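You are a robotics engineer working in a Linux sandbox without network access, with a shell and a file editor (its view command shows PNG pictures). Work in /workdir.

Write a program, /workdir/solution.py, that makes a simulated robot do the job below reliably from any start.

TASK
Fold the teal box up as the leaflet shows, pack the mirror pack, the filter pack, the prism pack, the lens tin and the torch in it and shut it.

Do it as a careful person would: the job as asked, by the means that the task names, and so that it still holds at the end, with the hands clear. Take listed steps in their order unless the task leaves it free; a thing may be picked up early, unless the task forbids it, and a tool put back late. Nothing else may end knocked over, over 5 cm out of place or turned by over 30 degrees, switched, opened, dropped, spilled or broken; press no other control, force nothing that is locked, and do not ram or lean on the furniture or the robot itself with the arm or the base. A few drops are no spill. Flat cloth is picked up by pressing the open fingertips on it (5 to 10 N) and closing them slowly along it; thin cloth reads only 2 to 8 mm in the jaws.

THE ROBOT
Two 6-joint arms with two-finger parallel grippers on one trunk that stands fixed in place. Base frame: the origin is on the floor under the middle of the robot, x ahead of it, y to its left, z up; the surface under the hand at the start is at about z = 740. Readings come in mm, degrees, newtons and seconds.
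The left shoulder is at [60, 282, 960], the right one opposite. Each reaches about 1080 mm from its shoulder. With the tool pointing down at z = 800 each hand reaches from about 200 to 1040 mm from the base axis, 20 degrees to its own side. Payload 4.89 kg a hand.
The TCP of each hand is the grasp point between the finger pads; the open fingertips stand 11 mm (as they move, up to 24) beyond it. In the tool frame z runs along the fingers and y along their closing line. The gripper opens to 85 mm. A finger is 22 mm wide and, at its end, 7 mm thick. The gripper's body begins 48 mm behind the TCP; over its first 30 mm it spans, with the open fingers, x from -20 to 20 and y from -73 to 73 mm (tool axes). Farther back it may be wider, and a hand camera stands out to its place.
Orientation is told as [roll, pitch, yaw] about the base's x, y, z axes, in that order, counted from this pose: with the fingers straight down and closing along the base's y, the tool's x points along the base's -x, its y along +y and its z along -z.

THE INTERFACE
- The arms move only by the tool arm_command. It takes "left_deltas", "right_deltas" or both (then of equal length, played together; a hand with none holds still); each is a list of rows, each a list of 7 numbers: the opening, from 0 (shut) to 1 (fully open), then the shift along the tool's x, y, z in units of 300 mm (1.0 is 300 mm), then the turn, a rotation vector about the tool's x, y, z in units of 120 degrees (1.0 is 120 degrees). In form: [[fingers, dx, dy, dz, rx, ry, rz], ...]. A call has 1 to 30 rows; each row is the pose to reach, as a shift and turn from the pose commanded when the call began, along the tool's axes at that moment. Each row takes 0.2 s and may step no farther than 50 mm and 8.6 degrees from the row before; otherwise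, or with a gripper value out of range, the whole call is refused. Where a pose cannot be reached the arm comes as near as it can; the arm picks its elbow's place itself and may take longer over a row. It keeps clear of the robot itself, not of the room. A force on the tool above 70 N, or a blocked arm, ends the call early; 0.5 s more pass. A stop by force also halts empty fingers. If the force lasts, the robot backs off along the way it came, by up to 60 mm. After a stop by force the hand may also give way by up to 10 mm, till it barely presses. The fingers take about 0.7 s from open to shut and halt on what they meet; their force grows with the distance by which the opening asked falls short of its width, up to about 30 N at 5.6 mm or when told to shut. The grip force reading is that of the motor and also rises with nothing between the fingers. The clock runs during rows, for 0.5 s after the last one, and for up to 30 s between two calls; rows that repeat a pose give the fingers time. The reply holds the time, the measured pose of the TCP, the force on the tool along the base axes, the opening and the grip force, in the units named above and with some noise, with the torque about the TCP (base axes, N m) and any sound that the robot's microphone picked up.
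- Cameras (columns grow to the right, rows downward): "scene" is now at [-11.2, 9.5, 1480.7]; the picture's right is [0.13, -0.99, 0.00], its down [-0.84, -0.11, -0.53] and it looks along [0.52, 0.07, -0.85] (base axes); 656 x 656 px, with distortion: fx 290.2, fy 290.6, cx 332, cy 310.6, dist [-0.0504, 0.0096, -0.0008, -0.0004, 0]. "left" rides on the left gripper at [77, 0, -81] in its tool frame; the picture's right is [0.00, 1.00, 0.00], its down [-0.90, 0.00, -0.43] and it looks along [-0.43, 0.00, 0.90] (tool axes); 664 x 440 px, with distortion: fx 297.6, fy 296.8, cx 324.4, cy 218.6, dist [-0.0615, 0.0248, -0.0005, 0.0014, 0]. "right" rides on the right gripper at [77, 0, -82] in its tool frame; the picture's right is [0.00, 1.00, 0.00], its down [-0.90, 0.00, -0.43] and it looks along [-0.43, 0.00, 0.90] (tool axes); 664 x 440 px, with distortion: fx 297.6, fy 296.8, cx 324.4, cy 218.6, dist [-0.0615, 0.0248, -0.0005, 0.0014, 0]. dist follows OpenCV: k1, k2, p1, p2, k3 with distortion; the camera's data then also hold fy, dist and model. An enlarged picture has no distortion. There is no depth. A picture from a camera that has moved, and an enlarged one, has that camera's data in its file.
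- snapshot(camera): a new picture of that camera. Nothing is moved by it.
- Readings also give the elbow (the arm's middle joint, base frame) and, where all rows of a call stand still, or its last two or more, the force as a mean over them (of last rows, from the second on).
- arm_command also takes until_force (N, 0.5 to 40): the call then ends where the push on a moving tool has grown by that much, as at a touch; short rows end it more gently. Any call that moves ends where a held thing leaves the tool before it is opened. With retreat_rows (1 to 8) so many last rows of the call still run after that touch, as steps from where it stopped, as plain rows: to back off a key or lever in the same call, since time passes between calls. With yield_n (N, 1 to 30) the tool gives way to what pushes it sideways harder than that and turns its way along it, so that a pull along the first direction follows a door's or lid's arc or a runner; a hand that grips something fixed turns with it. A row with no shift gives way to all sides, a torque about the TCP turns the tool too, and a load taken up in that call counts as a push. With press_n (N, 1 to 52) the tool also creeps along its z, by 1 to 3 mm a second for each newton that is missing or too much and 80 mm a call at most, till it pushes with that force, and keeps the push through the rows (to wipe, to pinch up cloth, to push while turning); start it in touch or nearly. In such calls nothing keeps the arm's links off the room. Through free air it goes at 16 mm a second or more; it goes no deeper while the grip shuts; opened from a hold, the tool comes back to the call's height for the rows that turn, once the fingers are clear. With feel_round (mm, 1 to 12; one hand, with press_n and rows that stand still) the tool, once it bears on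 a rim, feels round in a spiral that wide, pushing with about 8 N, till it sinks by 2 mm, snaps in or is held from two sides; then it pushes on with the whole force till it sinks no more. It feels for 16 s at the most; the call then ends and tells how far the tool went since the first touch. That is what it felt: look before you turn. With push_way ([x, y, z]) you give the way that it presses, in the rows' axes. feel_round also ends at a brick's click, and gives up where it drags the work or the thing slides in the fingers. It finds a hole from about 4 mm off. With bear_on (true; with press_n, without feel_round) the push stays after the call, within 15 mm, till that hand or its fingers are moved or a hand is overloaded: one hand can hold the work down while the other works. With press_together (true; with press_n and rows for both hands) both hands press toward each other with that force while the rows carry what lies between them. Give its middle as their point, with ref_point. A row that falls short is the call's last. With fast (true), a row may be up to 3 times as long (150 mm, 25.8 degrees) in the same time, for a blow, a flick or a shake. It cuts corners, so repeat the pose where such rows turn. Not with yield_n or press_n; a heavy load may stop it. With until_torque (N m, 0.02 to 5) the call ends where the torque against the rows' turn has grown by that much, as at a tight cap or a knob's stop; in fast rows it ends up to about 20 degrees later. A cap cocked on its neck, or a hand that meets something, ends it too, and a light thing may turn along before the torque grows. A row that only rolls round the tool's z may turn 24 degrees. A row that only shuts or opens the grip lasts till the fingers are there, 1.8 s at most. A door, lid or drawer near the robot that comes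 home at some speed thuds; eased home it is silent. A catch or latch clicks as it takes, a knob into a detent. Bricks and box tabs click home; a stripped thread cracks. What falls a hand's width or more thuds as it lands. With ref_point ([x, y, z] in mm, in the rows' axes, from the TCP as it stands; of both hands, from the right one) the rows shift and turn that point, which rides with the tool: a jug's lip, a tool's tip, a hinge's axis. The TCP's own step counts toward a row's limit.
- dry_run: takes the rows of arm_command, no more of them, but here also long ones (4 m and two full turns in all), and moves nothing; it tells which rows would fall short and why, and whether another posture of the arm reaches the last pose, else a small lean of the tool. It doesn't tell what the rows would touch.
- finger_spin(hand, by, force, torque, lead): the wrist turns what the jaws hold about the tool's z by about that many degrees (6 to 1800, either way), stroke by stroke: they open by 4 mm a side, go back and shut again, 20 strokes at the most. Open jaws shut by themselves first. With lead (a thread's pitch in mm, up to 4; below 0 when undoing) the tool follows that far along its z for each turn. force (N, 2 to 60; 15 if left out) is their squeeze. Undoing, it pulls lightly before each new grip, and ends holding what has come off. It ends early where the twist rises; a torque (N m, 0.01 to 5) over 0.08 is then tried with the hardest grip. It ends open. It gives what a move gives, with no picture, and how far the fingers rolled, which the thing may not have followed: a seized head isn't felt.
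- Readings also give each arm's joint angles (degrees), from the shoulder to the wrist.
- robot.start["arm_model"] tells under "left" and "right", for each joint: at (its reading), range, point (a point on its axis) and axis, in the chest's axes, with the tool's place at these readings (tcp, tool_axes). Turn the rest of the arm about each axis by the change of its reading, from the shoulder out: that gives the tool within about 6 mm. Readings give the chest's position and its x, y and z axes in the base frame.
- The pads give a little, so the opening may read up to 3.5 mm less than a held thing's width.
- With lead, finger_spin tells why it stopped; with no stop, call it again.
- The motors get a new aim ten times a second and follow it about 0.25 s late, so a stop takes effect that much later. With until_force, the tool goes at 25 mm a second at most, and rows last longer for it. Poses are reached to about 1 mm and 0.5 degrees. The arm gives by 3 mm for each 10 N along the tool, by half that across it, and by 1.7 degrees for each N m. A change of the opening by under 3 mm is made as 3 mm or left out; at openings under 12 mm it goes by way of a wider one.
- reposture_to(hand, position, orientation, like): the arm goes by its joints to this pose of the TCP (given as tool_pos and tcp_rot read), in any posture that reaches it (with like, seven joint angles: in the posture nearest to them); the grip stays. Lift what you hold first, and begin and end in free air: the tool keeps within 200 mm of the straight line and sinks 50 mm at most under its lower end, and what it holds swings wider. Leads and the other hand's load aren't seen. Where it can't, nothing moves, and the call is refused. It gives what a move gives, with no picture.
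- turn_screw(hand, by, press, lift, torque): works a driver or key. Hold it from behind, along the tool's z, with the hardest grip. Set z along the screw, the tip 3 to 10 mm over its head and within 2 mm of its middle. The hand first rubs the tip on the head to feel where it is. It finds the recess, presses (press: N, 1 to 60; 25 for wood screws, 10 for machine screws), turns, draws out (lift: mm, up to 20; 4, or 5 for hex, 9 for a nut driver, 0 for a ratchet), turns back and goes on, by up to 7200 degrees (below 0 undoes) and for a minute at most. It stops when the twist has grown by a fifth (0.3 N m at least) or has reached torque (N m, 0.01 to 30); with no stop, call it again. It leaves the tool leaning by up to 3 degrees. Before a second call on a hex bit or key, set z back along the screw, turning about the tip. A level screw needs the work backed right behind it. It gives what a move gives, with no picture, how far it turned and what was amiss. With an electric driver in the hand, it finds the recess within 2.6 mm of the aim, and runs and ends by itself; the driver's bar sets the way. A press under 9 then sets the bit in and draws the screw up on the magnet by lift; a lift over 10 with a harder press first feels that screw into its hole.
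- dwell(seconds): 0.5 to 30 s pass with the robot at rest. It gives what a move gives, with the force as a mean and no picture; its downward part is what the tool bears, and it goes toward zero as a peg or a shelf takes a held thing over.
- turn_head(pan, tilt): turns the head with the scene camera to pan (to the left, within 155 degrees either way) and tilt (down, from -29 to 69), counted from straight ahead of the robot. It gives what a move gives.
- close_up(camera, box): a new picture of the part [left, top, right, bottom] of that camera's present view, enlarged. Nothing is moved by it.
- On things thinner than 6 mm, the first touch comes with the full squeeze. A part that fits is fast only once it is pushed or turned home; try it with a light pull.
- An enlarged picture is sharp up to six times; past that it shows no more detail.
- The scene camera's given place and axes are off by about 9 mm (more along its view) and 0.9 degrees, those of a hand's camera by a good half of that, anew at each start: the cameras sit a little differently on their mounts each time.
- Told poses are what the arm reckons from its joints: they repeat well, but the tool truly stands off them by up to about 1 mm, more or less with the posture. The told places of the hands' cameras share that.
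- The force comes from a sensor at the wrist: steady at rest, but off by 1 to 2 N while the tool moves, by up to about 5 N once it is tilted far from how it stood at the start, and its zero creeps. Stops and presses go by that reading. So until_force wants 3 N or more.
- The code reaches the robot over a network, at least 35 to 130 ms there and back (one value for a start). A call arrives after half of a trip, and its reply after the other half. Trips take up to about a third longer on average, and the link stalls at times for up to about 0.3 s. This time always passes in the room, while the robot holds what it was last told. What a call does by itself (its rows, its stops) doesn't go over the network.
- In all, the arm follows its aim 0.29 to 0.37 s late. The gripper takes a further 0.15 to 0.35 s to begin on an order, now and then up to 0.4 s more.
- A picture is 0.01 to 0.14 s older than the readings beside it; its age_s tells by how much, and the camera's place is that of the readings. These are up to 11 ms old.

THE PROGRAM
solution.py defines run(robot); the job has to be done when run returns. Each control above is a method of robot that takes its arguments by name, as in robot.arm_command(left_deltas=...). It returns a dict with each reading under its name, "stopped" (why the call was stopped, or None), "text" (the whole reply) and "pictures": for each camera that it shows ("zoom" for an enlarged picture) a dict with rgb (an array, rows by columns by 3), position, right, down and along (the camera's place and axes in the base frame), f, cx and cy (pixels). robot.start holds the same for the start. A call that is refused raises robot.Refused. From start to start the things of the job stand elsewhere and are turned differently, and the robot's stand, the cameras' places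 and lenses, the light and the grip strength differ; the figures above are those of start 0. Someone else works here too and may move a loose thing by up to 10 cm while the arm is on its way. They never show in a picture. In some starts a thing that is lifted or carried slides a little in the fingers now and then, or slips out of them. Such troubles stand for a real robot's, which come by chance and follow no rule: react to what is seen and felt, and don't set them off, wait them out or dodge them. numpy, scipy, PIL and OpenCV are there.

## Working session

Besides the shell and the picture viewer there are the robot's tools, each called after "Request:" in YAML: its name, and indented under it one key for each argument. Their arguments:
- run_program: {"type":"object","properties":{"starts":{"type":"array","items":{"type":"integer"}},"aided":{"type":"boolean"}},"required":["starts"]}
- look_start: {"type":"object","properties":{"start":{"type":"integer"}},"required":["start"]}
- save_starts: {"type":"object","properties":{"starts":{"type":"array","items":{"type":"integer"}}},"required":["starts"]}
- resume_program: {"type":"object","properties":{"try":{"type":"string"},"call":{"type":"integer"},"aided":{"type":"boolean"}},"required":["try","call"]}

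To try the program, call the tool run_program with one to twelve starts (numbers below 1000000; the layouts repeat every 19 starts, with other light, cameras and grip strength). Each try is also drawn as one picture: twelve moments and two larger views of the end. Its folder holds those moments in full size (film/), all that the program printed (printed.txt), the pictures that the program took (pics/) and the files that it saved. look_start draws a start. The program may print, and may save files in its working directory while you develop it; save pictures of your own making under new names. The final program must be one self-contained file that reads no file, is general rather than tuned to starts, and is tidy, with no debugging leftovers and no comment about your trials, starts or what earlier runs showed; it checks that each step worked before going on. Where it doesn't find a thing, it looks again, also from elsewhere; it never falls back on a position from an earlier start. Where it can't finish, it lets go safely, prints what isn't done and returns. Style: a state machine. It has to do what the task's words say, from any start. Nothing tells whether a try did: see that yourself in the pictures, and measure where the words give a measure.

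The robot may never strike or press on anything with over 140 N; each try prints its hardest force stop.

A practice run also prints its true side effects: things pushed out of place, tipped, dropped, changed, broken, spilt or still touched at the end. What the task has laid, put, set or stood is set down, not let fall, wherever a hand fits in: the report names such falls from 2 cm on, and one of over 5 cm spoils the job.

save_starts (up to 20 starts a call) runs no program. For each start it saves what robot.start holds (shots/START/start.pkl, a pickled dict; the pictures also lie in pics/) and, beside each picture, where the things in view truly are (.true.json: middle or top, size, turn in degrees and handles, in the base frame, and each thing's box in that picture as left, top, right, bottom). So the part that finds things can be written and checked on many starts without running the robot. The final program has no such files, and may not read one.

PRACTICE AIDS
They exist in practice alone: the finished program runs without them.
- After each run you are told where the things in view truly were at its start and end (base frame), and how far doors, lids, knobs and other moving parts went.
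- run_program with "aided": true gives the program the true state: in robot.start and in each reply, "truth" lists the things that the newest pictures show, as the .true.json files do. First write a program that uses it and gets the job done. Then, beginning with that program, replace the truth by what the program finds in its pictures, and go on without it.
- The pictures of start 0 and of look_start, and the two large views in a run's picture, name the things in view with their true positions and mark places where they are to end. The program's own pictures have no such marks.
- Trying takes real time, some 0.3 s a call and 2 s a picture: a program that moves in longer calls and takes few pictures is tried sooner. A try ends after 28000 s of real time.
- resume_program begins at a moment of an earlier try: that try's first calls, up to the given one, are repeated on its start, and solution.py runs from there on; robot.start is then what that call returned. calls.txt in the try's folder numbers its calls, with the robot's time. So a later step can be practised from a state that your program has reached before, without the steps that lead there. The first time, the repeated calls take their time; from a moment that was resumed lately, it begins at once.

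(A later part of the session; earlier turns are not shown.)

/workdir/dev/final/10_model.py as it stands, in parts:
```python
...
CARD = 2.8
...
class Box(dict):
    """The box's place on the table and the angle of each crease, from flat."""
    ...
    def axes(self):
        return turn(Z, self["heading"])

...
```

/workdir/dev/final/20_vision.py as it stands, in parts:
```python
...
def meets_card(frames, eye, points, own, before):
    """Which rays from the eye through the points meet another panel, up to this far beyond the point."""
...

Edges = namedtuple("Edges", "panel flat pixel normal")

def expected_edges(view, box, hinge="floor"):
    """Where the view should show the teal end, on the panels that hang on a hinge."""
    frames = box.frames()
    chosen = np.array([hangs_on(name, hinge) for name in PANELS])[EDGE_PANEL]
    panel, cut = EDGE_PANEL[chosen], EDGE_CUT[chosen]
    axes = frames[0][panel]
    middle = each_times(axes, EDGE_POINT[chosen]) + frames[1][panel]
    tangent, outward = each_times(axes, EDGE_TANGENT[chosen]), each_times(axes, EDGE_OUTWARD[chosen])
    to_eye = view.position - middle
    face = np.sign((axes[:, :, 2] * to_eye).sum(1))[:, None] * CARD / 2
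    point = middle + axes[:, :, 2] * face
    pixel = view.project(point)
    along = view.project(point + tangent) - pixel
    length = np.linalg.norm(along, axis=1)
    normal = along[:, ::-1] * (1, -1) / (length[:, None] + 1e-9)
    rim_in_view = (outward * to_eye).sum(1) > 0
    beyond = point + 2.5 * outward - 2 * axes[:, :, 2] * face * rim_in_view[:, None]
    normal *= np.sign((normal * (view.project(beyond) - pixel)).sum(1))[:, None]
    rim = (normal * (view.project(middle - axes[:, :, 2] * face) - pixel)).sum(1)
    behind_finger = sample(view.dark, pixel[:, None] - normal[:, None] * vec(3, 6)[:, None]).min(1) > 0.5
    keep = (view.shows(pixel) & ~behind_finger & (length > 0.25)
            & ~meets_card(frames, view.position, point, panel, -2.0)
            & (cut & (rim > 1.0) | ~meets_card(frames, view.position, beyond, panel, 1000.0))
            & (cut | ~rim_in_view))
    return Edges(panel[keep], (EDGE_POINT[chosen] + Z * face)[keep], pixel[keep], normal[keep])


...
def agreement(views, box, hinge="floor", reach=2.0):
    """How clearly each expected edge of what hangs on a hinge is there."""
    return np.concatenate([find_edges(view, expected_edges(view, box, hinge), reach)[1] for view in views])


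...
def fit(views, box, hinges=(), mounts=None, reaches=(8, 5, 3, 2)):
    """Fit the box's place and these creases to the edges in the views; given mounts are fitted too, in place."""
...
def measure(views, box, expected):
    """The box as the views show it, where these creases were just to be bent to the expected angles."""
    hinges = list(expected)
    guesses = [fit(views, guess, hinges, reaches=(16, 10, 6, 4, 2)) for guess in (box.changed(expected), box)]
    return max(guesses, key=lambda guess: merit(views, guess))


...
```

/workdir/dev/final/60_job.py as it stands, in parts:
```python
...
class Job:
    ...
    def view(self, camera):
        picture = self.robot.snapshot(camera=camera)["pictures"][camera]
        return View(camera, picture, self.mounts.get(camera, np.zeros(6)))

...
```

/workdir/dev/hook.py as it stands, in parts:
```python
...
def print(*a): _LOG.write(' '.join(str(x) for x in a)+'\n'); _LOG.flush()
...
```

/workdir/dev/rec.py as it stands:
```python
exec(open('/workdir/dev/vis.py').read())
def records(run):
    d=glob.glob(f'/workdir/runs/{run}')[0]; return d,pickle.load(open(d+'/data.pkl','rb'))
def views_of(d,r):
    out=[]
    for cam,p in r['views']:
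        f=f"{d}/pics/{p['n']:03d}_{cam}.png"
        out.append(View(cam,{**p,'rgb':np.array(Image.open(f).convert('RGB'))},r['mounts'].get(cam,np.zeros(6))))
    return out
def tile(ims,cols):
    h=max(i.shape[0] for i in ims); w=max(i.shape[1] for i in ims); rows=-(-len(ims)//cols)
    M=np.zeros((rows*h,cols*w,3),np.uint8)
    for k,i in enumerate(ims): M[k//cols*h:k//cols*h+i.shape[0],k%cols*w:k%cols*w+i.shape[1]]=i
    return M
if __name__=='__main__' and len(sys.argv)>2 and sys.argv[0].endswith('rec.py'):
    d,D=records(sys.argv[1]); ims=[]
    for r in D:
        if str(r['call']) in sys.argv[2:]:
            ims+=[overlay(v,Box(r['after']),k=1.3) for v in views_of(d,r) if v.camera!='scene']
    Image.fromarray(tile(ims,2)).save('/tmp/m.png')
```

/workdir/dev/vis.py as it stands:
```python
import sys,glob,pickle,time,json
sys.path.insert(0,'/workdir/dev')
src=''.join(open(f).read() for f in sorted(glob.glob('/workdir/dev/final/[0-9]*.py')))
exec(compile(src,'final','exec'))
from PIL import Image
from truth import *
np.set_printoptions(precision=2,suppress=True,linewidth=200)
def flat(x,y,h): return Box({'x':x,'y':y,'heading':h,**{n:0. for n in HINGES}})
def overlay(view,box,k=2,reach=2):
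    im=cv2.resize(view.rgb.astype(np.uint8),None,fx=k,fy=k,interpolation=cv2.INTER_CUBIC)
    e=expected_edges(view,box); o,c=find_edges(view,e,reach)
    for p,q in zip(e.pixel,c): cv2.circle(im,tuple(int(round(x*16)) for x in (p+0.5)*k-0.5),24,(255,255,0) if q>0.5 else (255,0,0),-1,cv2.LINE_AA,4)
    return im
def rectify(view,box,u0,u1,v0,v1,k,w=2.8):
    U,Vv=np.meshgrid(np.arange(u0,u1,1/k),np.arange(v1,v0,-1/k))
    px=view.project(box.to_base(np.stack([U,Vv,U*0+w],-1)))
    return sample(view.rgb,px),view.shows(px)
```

View /tmp/m.png

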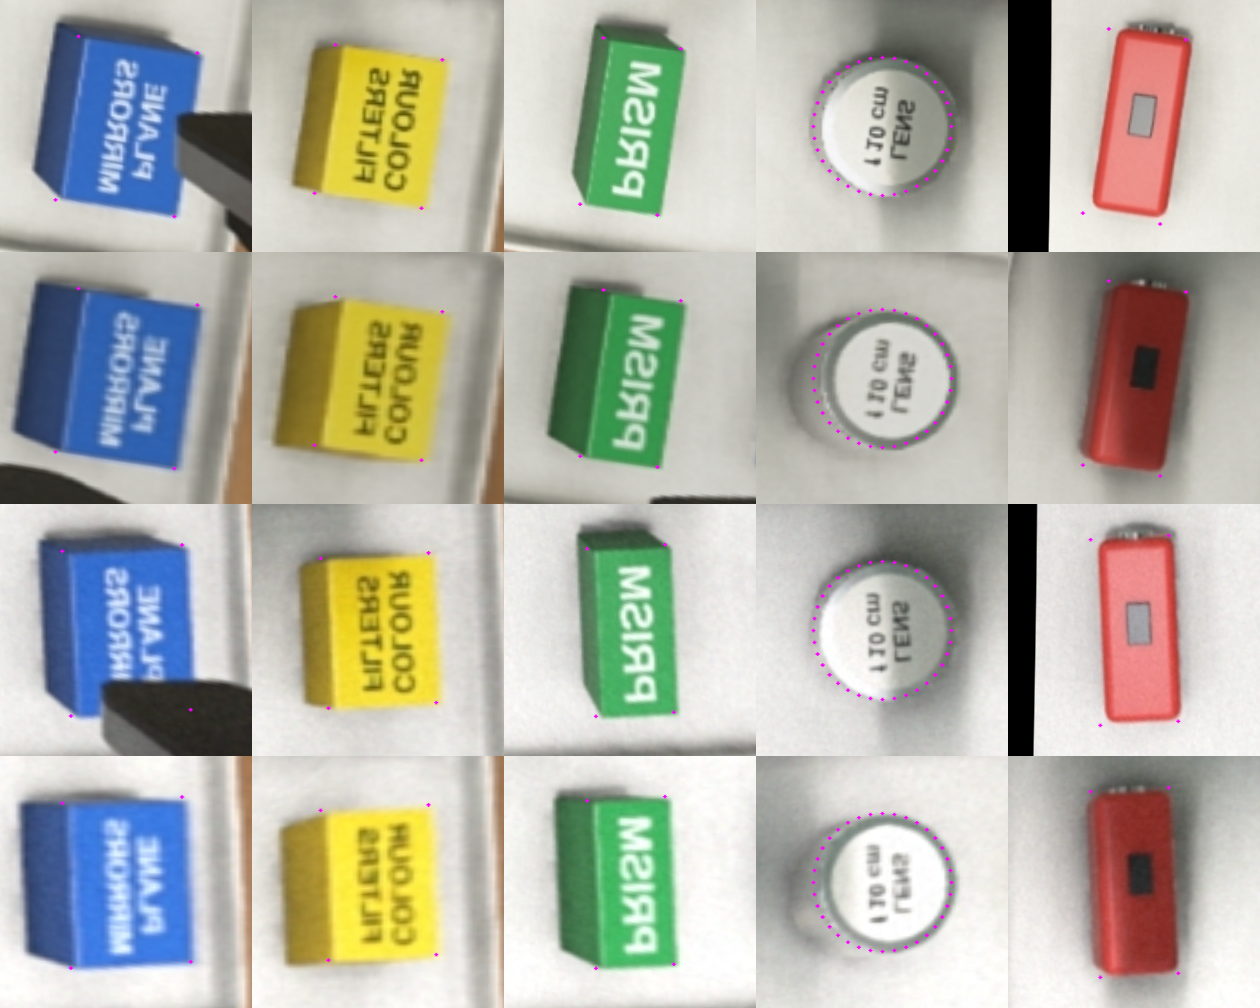

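```bash
cd /workdir && ls runs/041_start7/pics | grep png | tr '\n' ' '; echo; ls runs/041_start7; sed -n 275,290p runs/041_start7/calls.txt | cut -c1-150
```

```text
000_left.png 000_right.png 000_scene.png 001_scene.png 006_left.png 008_left.png 012_left.png 017_right.png 020_right.png 030_right.png 055_left.png 058_left.png 060_left.png 073_left.png 075_left.png 082_left.png 105_left.png 108_left.png 114_right.png 139_left.png 141_left.png 147_left.png 170_left.png 172_left.png 177_right.png 200_left.png 202_left.png 207_right.png 234_left.png 236_left.png 239_left.png 249_left.png 251_left.png 257_left.png 276_left.png 279_left.png 284_left.png 300_left.png 302_left.png 308_left.png 324_left.png 326_left.png 331_left.png 351_left.png 367_left.png 369_left.png 372_right.png 374_right.png 380_right.png 381_right.png 389_left.png 391_left.png 394_right.png 396_right.png 402_right.png 403_right.png 410_left.png 413_left.png 416_right.png 418_right.png 424_right.png 425_right.png 432_left.png 434_left.png 437_right.png 439_right.png 442_right.png 449_right.png 450_right.png 457_left.png 459_left.png 462_right.png 464_right.png 470_right.png 471_right.png 478_left.png 481_left.png 484_right.png 486_right.png 492_right.png 493_right.png 500_left.png 502_left.png 505_right.png 507_right.png 513_right.png 514_right.png 522_left.png 524_left.png 527_right.png 529_right.png 535_right.png 536_right.png 543_left.png 545_left.png 548_right.png 550_right.png 557_right.png 558_right.png 565_left.png 567_left.png 570_right.png 572_right.png 578_right.png 579_right.png 586_left.png 588_left.png 591_right.png 594_right.png 600_right.png 601_right.png 608_left.png 610_left.png 613_right.png 615_right.png 621_right.png 622_right.png 629_left.png 631_left.png 634_right.png 637_right.png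 643_right.png 644_right.png 651_left.png 653_left.png 656_right.png 658_right.png 664_right.png 665_right.png 672_left.png 674_left.png 678_right.png 680_right.png 686_right.png 687_right.png 694_left.png 696_left.png 699_right.png 701_right.png 707_right.png 708_right.png 715_left.png 717_left.png 720_right.png 722_right.png 729_right.png 730_right.png 737_left.png 739_left.png 742_right.png 744_right.png 750_right.png 751_right.png 758_left.png 760_left.png 763_right.png 765_right.png 771_right.png 772_right.png 780_left.png 782_left.png 785_right.png 787_right.png 795_left.png 797_left.png 
calls.txt
data.pkl
film
film.png
log.txt
pics
printed.txt
solution.py
275 661.6 s arm_command
276 664.4 s arm_command
277 666.2 s arm_command
278 670.3 s arm_command
279 670.3 s snapshot
280 673.9 s arm_command
281 673.9 s snapshot
282 677.6 s arm_command
283 680.5 s arm_command
284 684.6 s arm_command
285 686.0 s arm_command
286 686.0 s snapshot
287 690.8 s arm_command
288 694.0 s arm_command
289 694.9 s arm_command
290 697.4 s arm_command
```

```bash
cd /workdir && python3 - <<'EOF'
import re
s=open('dev/rec.py').read()
s=s.replace('''        f=f"{d}/pics/{p['n']:03d}_{cam}.png"
''','''        f=picfile(d,p['n'])
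''').replace('def views_of','''def picfile(d,n):
    calls=[int(l.split()[0]) for l in open(d+'/calls.txt') if 'snapshot' in l]
    files=sorted((f for f in glob.glob(d+'/pics/*.png') if not f.split('/')[-1].startswith('000')),key=lambda f:int(f.split('/')[-1].split('_')[0]))
    return files[calls.index(n)-len(calls)]
def views_of''')
open('dev/rec.py','w').write(s)
EOF
python3 dev/rec.py 041_start7 281 286 305
```

```text
(no output)
```

View /tmp/m.png

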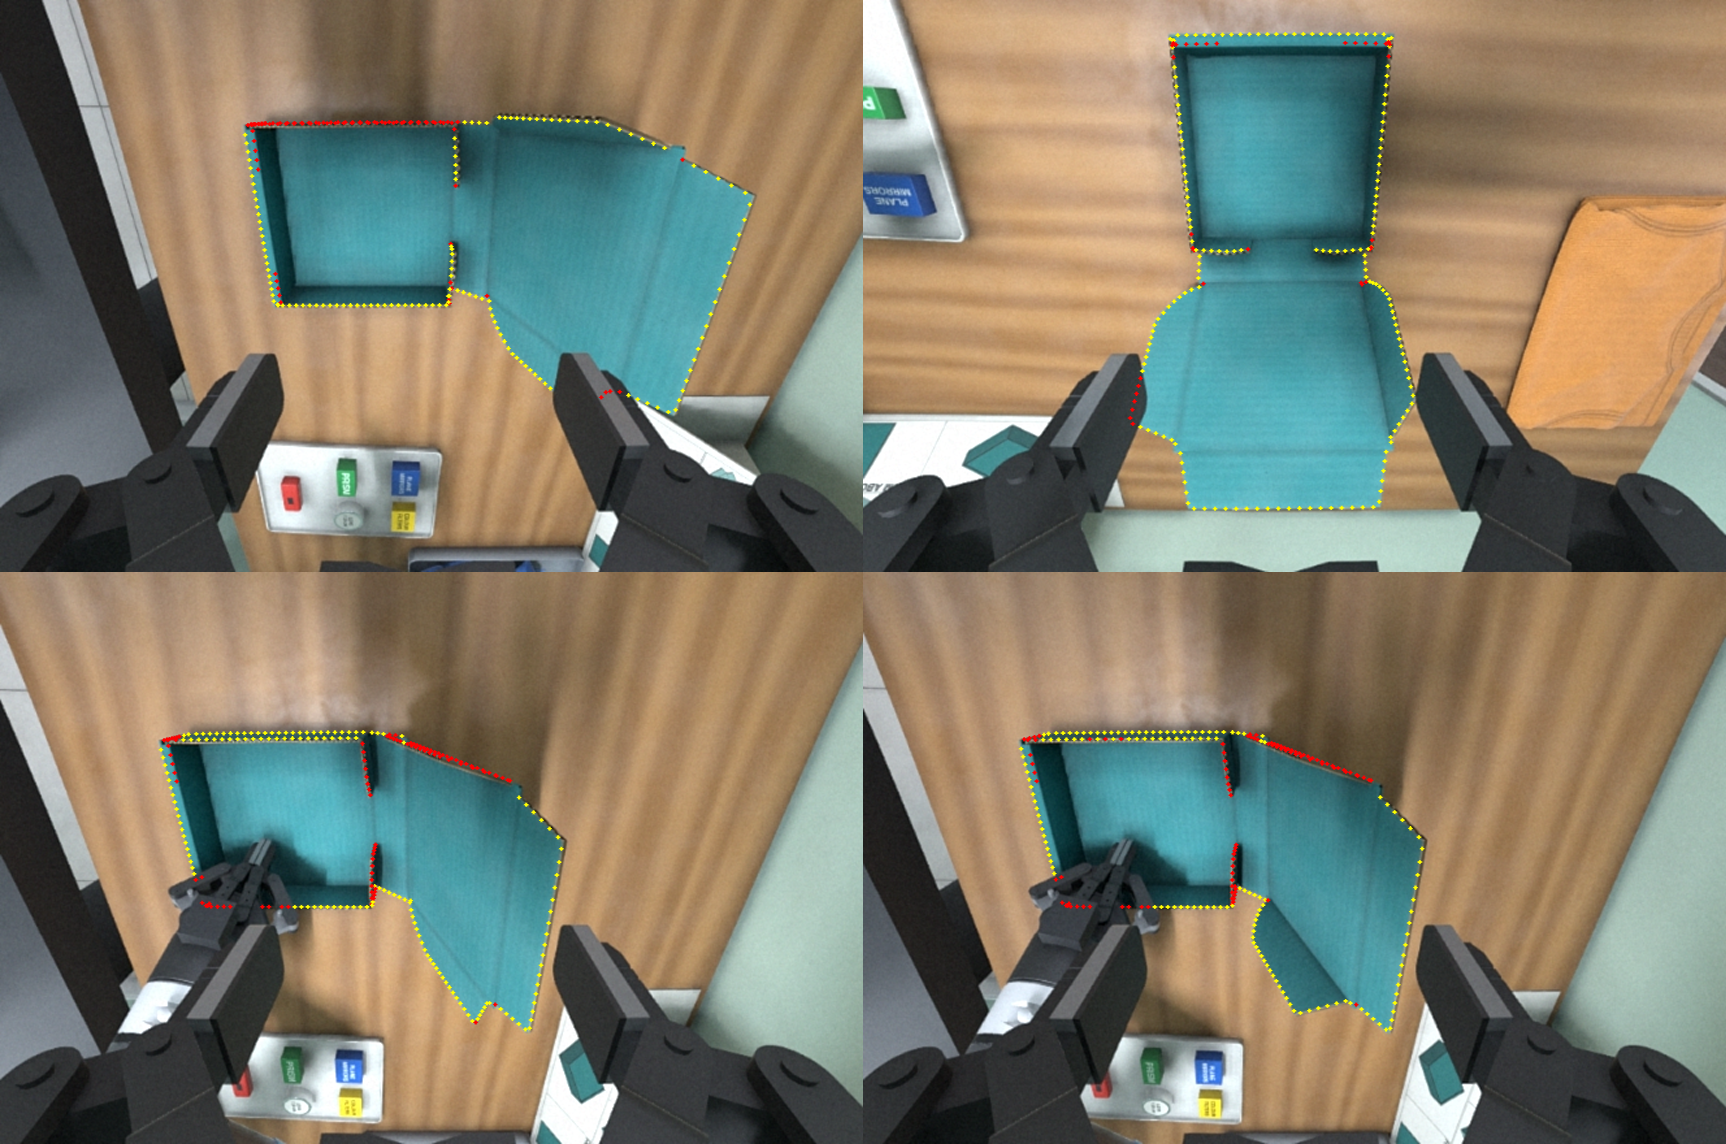

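```bash
cd /workdir && python3 - <<'EOF'
s=open('dev/final/20_vision.py').read()
s=s.replace('''    face = np.sign((axes[:, :, 2] * to_eye).sum(1))[:, None] * CARD / 2
''','''    facing = (axes[:, :, 2] * to_eye).sum(1) / np.linalg.norm(to_eye, axis=1)
    face = np.sign(facing)[:, None] * CARD / 2
''').replace('''~behind_finger & (length > 0.25)
            & ~meets_card(frames, view.position, point, panel, -2.0)''','''~behind_finger & (length > 0.25) & (np.abs(facing) > FACING)
            & ~meets_card(frames, view.position, point, panel, BEFORE)''').replace('''Edges = namedtuple''','''FACING, BEFORE = 0.15, -0.5
Edges = namedtuple''')
open('dev/final/20_vision.py','w').write(s)
EOF
cat > dev/t_agree.py <<'EOF'
exec(open('/workdir/dev/rec.py').read())
R=[]
for run in sys.argv[1:]:
    d,D=records(run)
    for r in D:
        if r['kind']!='find_blank' and r['views'] and r['call']<480: R.append((r,[v for v in views_of(d,r) if v.camera!='scene']))
for FACING,BEFORE in((0,-2),(0.1,-.5),(0.15,-.5),(0.2,-.5),(0.25,-.5)):
    A={'inspect':[],'confirm':[]}; E=[]
    for r,vs in R:
        T=Box({**r['after'],**r['truth']})
        b=measure(vs,Box(r['before']),r['expected']) if r['kind']=='inspect' else fit(vs,Box(r['before']))
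        A[r['kind']].append(agreement(vs,b).mean())
        if r['kind']=='inspect': E+=[abs(b[k]-T[k]) for k in r['expected']]
    print(FACING,{k:np.sort(np.round(v,2))[:6] for k,v in A.items()},np.sort(E)[-8:])
EOF
python3 dev/t_agree.py 041_start0 041_start7
```

```text
0 {'inspect': array([0.71, 0.72, 0.72, 0.72, 0.73, 0.73]), 'confirm': array([0.43, 0.5 , 0.59, 0.59, 0.67, 0.67])} [ 2.17  2.23  2.57  8.32  8.33 11.05 11.11 15.72]
0.1 {'inspect': array([0.85, 0.85, 0.85, 0.85, 0.85, 0.86]), 'confirm': array([0.51, 0.59, 0.67, 0.72, 0.74, 0.77])} [2.11 2.11 2.19 2.26 2.42 2.52 2.59 8.2 ]
0.15 {'inspect': array([0.84, 0.85, 0.85, 0.85, 0.85, 0.86]), 'confirm': array([0.63, 0.67, 0.72, 0.74, 0.77, 0.79])} [2.16 2.36 2.45 2.46 2.66 2.67 2.69 8.11]
0.2 {'inspect': array([0.85, 0.85, 0.85, 0.85, 0.86, 0.86]), 'confirm': array([0.62, 0.67, 0.67, 0.74, 0.77, 0.8 ])} [2.16 2.36 2.45 2.46 2.66 2.67 2.69 8.34]
0.25 {'inspect': array([0.84, 0.85, 0.85, 0.86, 0.86, 0.87]), 'confirm': array([0.6 , 0.62, 0.66, 0.67, 0.71, 0.79])} [ 2.16  2.36  2.45  2.46  2.66  2.67  2.69 10.55]
```

```bash
cd /workdir && python3 - <<'EOF'
s=open('dev/final/20_vision.py').read()
s=s.replace('FACING, BEFORE = 0.15, -0.5\n','').replace('FACING','0.15').replace('BEFORE','-0.5')
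open('dev/final/20_vision.py','w').write(s)
EOF
awk '/== pack_good/{c++} c>=1' runs/041_start0/log.txt | grep -E "GOOD|==|pack_good|R .* g([0-9]|[0-6][0-9]) |thud" | sed -e 's/np.float64//' | cut -c1-170 | head -120
```

```text
== pack_good  #429 1054s
  GOOD mirror pack pic432 reach 280: ('486.3,-92.4,744.0', (89.5)) truth ([486.0, -93.0, 753.0], -90.0)
    #433 1062s R 38.5,-385.8,38.2 F -0.3,-0.5,-0.2 g56 | 
  GOOD mirror pack pic434 reach 25: ('487.2,-92.0,744.0', (90.4)) truth ([486.0, -93.0, 753.0], -90.0)
    #435 1064s R 39.5,-385.6,8.6 F -0.2,-0.8,0.3 g56 | 
    #436 1067s R 39.6,-385.6,8.8 F -0.3,-0.7,0.0 g40 | 
    #437 1068s R 40.0,-385.6,40.1 F 0.1,-0.4,-1.2 g40 | 
    #438 1072s R 52.3,-135.3,40.4 F 0.0,-0.7,-0.8 g40 | 
    #439 1073s R 52.2,-135.0,68.5 F 0.2,-0.4,-1.0 g40 | 
  GOOD mirror pack pic440 reach 15: ('497.6,157.7,804.8', (0.3)) truth ([499.0, 158.0, 813.0], 180.0)
    #442 1074s R 50.8,-119.5,68.7 F 0.1,-1.0,-0.6 g40 |  !! right hand out of reach, approached as far as the arm can: row 1 (row 1: the arm would meet the other arm; sho
pack_good: a pose is out of reach
    #444 1078s R 50.7,-120.0,113.9 F -0.1,-0.7,-0.8 g40 | 
    #445 1079s R 51.1,-120.1,129.9 F 0.2,-0.8,-0.8 g40 | 
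    #446 1081s R -9.3,-353.5,188.9 F -0.2,-0.6,-0.5 g85 |  !! heard: thud
== pack_good  #450 1089s
  GOOD mirror pack pic453 reach 280: None truth ([487.0, 122.0, 749.0], -178.0)
  GOOD mirror pack pic455 reach 280: ('486.0,124.4,744.0', (2.6)) truth ([487.0, 122.0, 749.0], -178.0)
    #456 1098s R 38.2,-168.8,38.4 F -0.1,-0.7,-0.1 g56 | 
  GOOD mirror pack pic457 reach 25: ('484.2,122.3,744.0', (2.3)) truth ([487.0, 122.0, 749.0], -178.0)
    #458 1099s R 38.4,-168.7,58.5 F -0.1,-0.6,-1.1 g56 | 
    #459 1101s R 36.6,-171.1,38.8 F -0.2,-0.3,-0.1 g56 | 
  GOOD mirror pack pic460 reach 25: ('484.5,122.1,744.0', (2.3)) truth ([487.0, 122.0, 749.0], -178.0)
    #461 1103s R 37.9,-170.8,8.7 F -0.1,-0.5,-0.2 g56 | 
    #462 1106s R 38.0,-170.8,8.7 F -0.1,-0.5,-0.1 g40 | 
    #463 1107s R 37.5,-171.0,40.5 F 0.4,-0.6,-1.3 g40 | 
    #464 1108s R 52.2,-134.5,40.0 F 0.0,-0.8,-1.3 g40 | 
    #465 1110s R 52.1,-134.8,69.5 F -0.1,-0.1,-1.3 g40 | 
  GOOD mirror pack pic466 reach 15: ('497.2,158.7,804.8', (-0.5)) truth ([501.0, 159.0, 810.0], 180.0)
    #468 1111s R 50.6,-116.4,69.1 F -0.3,-0.7,-1.2 g40 |  !! right hand out of reach, approached as far as the arm can: row 1 (row 1: the arm would meet the other arm; sh
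pack_good: a pose is out of reach
    #470 1114s R 50.7,-116.7,114.4 F 0.2,-0.7,-1.0 g40 | 
    #471 1115s R 50.7,-116.3,130.4 F -0.3,-0.5,-1.5 g40 | 
    #472 1118s R -9.1,-352.8,189.1 F 0.1,-0.4,-0.6 g85 |  !! heard: thud
== pack_good  #476 1125s
  GOOD mirror pack pic479 reach 280: ('489.7,129.5,744.0', (7.8)) truth ([491.0, 128.0, 749.0], -171.0)
    #480 1132s R 41.8,-163.3,38.4 F -0.1,-0.9,0.3 g56 | 
  GOOD mirror pack pic481 reach 25: ('488.3,127.9,744.0', (8.1)) truth ([491.0, 128.0, 749.0], -171.0)
    #482 1134s R 40.7,-165.5,8.6 F 0.0,-1.0,0.2 g56 | 
    #483 1136s R 40.8,-165.5,8.7 F 0.1,-0.5,0.3 g40 | 
    #484 1138s R 40.7,-165.4,40.8 F 0.4,-0.2,-1.1 g40 | 
    #485 1139s R 52.5,-134.4,40.4 F -0.3,-1.5,-0.7 g40 | 
    #486 1140s R 52.4,-134.5,69.1 F -0.2,-1.0,-1.1 g40 | 
  GOOD mirror pack pic487 reach 15: ('498.3,159.0,804.8', (0.4)) truth ([503.0, 159.0, 809.0], -179.0)
    #489 1141s R 50.7,-115.7,68.8 F 0.0,-0.8,-0.8 g40 |  !! right hand out of reach, approached as far as the arm can: row 1 (row 1: the arm would meet the other arm; sho
pack_good: a pose is out of reach
    #491 1144s R 50.9,-116.0,110.8 F -0.2,-0.4,-1.3 g40 | 
    #492 1145s R 50.8,-116.2,130.5 F 0.1,-0.6,-0.9 g40 | 
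    #493 1148s R -10.1,-353.1,191.0 F -0.4,-0.9,-0.2 g85 |  !! heard: thud
== pack_good  #497 1155s
  GOOD mirror pack pic500 reach 280: ('474.7,77.5,744.0', (0.8)) truth ([476.0, 77.0, 749.0], -178.0)
    #501 1162s R 27.1,-216.4,39.3 F -0.3,-0.6,-0.1 g56 | 
  GOOD mirror pack pic502 reach 25: ('473.2,76.5,744.0', (1.8)) truth ([476.0, 77.0, 749.0], -178.0)
    #503 1164s R 25.9,-217.3,9.7 F 0.1,-0.9,-0.1 g56 | 
    #504 1166s R 25.9,-217.2,9.7 F 0.2,-1.0,0.2 g40 | 
    #505 1168s R 25.3,-217.3,41.3 F 0.1,-0.8,-0.7 g40 | 
    #506 1169s R 43.7,-160.5,41.6 F 0.0,-0.7,-0.1 g20 |  !! stopped in row 3 (right hand): the held thing left the tool; the commanded pose is now the measured one
    #507 1170s R 51.9,-135.4,40.1 F -0.2,-0.9,-0.2 g0 | 
pack_good: a good has slipped out of the fingers
    #509 1173s R 52.0,-135.2,85.5 F -0.3,-0.9,-0.8 g0 | 
    #510 1175s R 51.8,-135.4,109.7 F 0.3,-1.1,-0.8 g0 | 
    #511 1176s R 52.0,-135.4,129.8 F -0.3,-0.9,-0.6 g0 | 
== pack_good  #516 1186s
  GOOD mirror pack pic519 reach 280: ('477.6,87.5,744.0', (-0.5)) truth ([478.0, 86.0, 749.0], -179.0)
    #520 1193s R 30.4,-205.6,38.3 F 0.0,-0.8,0.3 g56 | 
  GOOD mirror pack pic521 reach 25: ('475.5,86.1,744.0', (1.1)) truth ([478.0, 86.0, 749.0], -179.0)
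    #522 1194s R 30.4,-205.7,57.8 F -0.1,-0.8,-0.8 g56 | 
    #523 1196s R 27.8,-206.9,38.1 F 0.3,-0.6,0.3 g56 | 
  GOOD mirror pack pic524 reach 25: ('475.7,85.7,744.0', (0.7)) truth ([478.0, 86.0, 749.0], -179.0)
    #525 1198s R 28.6,-206.8,8.1 F 0.0,-1.1,0.1 g56 | 
    #526 1201s R 28.4,-206.8,8.1 F 0.1,-1.0,0.0 g40 | 
    #527 1202s R 28.2,-206.9,40.1 F -0.3,-0.8,-0.6 g40 | 
    #528 1204s R 51.9,-135.0,39.8 F 0.3,-1.1,-0.6 g40 | 
    #529 1205s R 52.5,-134.6,68.7 F 0.2,-1.2,-1.1 g40 | 
  GOOD mirror pack pic530 reach 15: ('498.6,158.3,804.8', (0.4)) truth ([503.0, 159.0, 810.0], 180.0)
    #532 1206s R 50.4,-116.8,68.6 F 0.4,-0.9,-0.5 g40 |  !! right hand out of reach, approached as far as the arm can: row 1 (row 1: the arm would meet the other arm; sho
pack_good: a pose is out of reach
    #534 1209s R 50.3,-116.9,113.9 F -0.1,-0.8,-0.9 g40 | 
    #535 1211s R 50.5,-116.9,130.2 F 0.7,-0.5,-0.6 g40 | 
    #536 1213s R -9.9,-353.0,189.8 F 0.4,-0.5,0.0 g85 |  !! heard: thud
== pack_good  #540 1220s
  GOOD mirror pack pic543 reach 280: ('492.5,138.9,744.0', (4.7)) truth ([494.0, 138.0, 749.0], -175.0)
    #544 1227s R 44.8,-153.7,38.6 F 0.3,-0.7,-0.3 g56 | 
  GOOD mirror pack pic545 reach 25: ('491.6,137.3,744.0', (5.0)) truth ([494.0, 138.0, 749.0], -175.0)
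    #546 1230s R 43.9,-155.4,8.5 F 0.4,-0.7,0.2 g56 | 
    #547 1231s R 43.9,-155.2,8.5 F 0.4,-0.8,1.0 g40 | 
    #548 1233s R 43.8,-155.5,40.5 F 0.3,-0.9,-0.8 g40 | 
    #549 1234s R 52.3,-134.7,40.1 F -0.4,-0.8,-0.4 g40 | 
    #550 1235s R 52.1,-134.5,69.6 F -0.2,-1.2,-0.7 g40 | 
  GOOD mirror pack pic551 reach 15: ('498.5,158.8,804.8', (0.1)) truth ([502.0, 159.0, 810.0], -180.0)
    #553 1236s R 51.1,-118.0,69.4 F 0.2,-1.3,-0.5 g40 |  !! right hand out of reach, approached as far as the arm can: row 1 (row 1: the arm would meet the other arm; sho
pack_good: a pose is out of reach
    #555 1239s R 51.3,-118.1,114.3 F 0.6,-1.4,-0.8 g40 | 
    #556 1241s R 51.1,-118.3,130.2 F -0.2,-0.9,-0.8 g40 | 
    #557 1243s R -9.1,-352.3,190.0 F -0.1,-1.0,-0.1 g85 |  !! heard: thud
== pack_good  #561 1250s
  GOOD mirror pack pic564 reach 280: ('498.8,157.4,744.0', (0.4)) truth ([500.0, 157.0, 749.0], -179.0)
    #565 1258s R 50.0,-135.8,38.5 F -0.2,-1.0,0.2 g56 | 
  GOOD mirror pack pic566 reach 25: ('497.2,156.6,744.0', (0.6)) truth ([500.0, 157.0, 749.0], -179.0)
    #567 1260s R 49.3,-135.9,8.8 F -0.1,-0.6,0.5 g56 | 
    #568 1262s R 49.3,-136.0,8.9 F 0.0,-0.2,0.3 g40 | 
    #569 1264s R 49.0,-136.1,40.9 F 0.1,-0.7,-0.3 g40 | 
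    #570 1265s R 52.1,-134.8,40.7 F -0.2,-0.8,-0.6 g40 | 
    #571 1266s R 52.1,-134.9,69.6 F 0.5,-0.7,-1.0 g40 | 
  GOOD mirror pack pic572 reach 15: ('498.8,158.2,804.8', (0.3)) truth ([503.0, 159.0, 810.0], 179.0)
    #574 1267s R 50.5,-117.4,69.2 F -0.1,-0.8,0.0 g40 |  !! right hand out of reach, approached as far as the arm can: row 1 (row 1: the arm would meet the other arm; sho
pack_good: a pose is out of reach
    #576 1270s R 50.8,-117.5,114.8 F 0.3,-1.3,-0.7 g40 | 
    #577 1272s R 50.9,-117.5,129.4 F 0.1,-1.2,-0.5 g40 | 
    #578 1274s R -8.9,-354.0,189.0 F 0.1,-0.7,0.1 g85 |  !! heard: thud
== pack_good  #582 1281s
  GOOD mirror pack pic585 reach 280: ('491.1,126.3,744.0', (8.6)) truth ([492.0, 125.0, 749.0], -170.0)
    #586 1288s R 42.6,-167.7,38.0 F 0.1,-1.0,0.7 g56 | 
  GOOD mirror pack pic587 reach 25: ('490.3,124.8,744.0', (10.7)) truth ([492.0, 125.0, 749.0], -170.0)
    #588 1291s R 42.0,-168.5,7.9 F -0.1,-1.2,0.4 g56 | 
    #589 1292s R 42.1,-168.5,8.0 F -0.2,-0.9,0.8 g40 | 
    #590 1294s R 42.3,-168.7,39.8 F 0.3,-1.0,-0.5 g40 | 
    #591 1295s R 51.4,-134.7,40.0 F 0.1,-1.6,-0.4 g40 | 
    #592 1296s R 51.0,-134.9,69.2 F -0.3,-0.9,-0.3 g0 |  !! stopped in row 3 (right hand): the held thing left the tool; the commanded pose is now the measured one
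    #593 1297s R 52.2,-134.6,69.3 F -0.3,-1.1,-0.1 g0 | 
```

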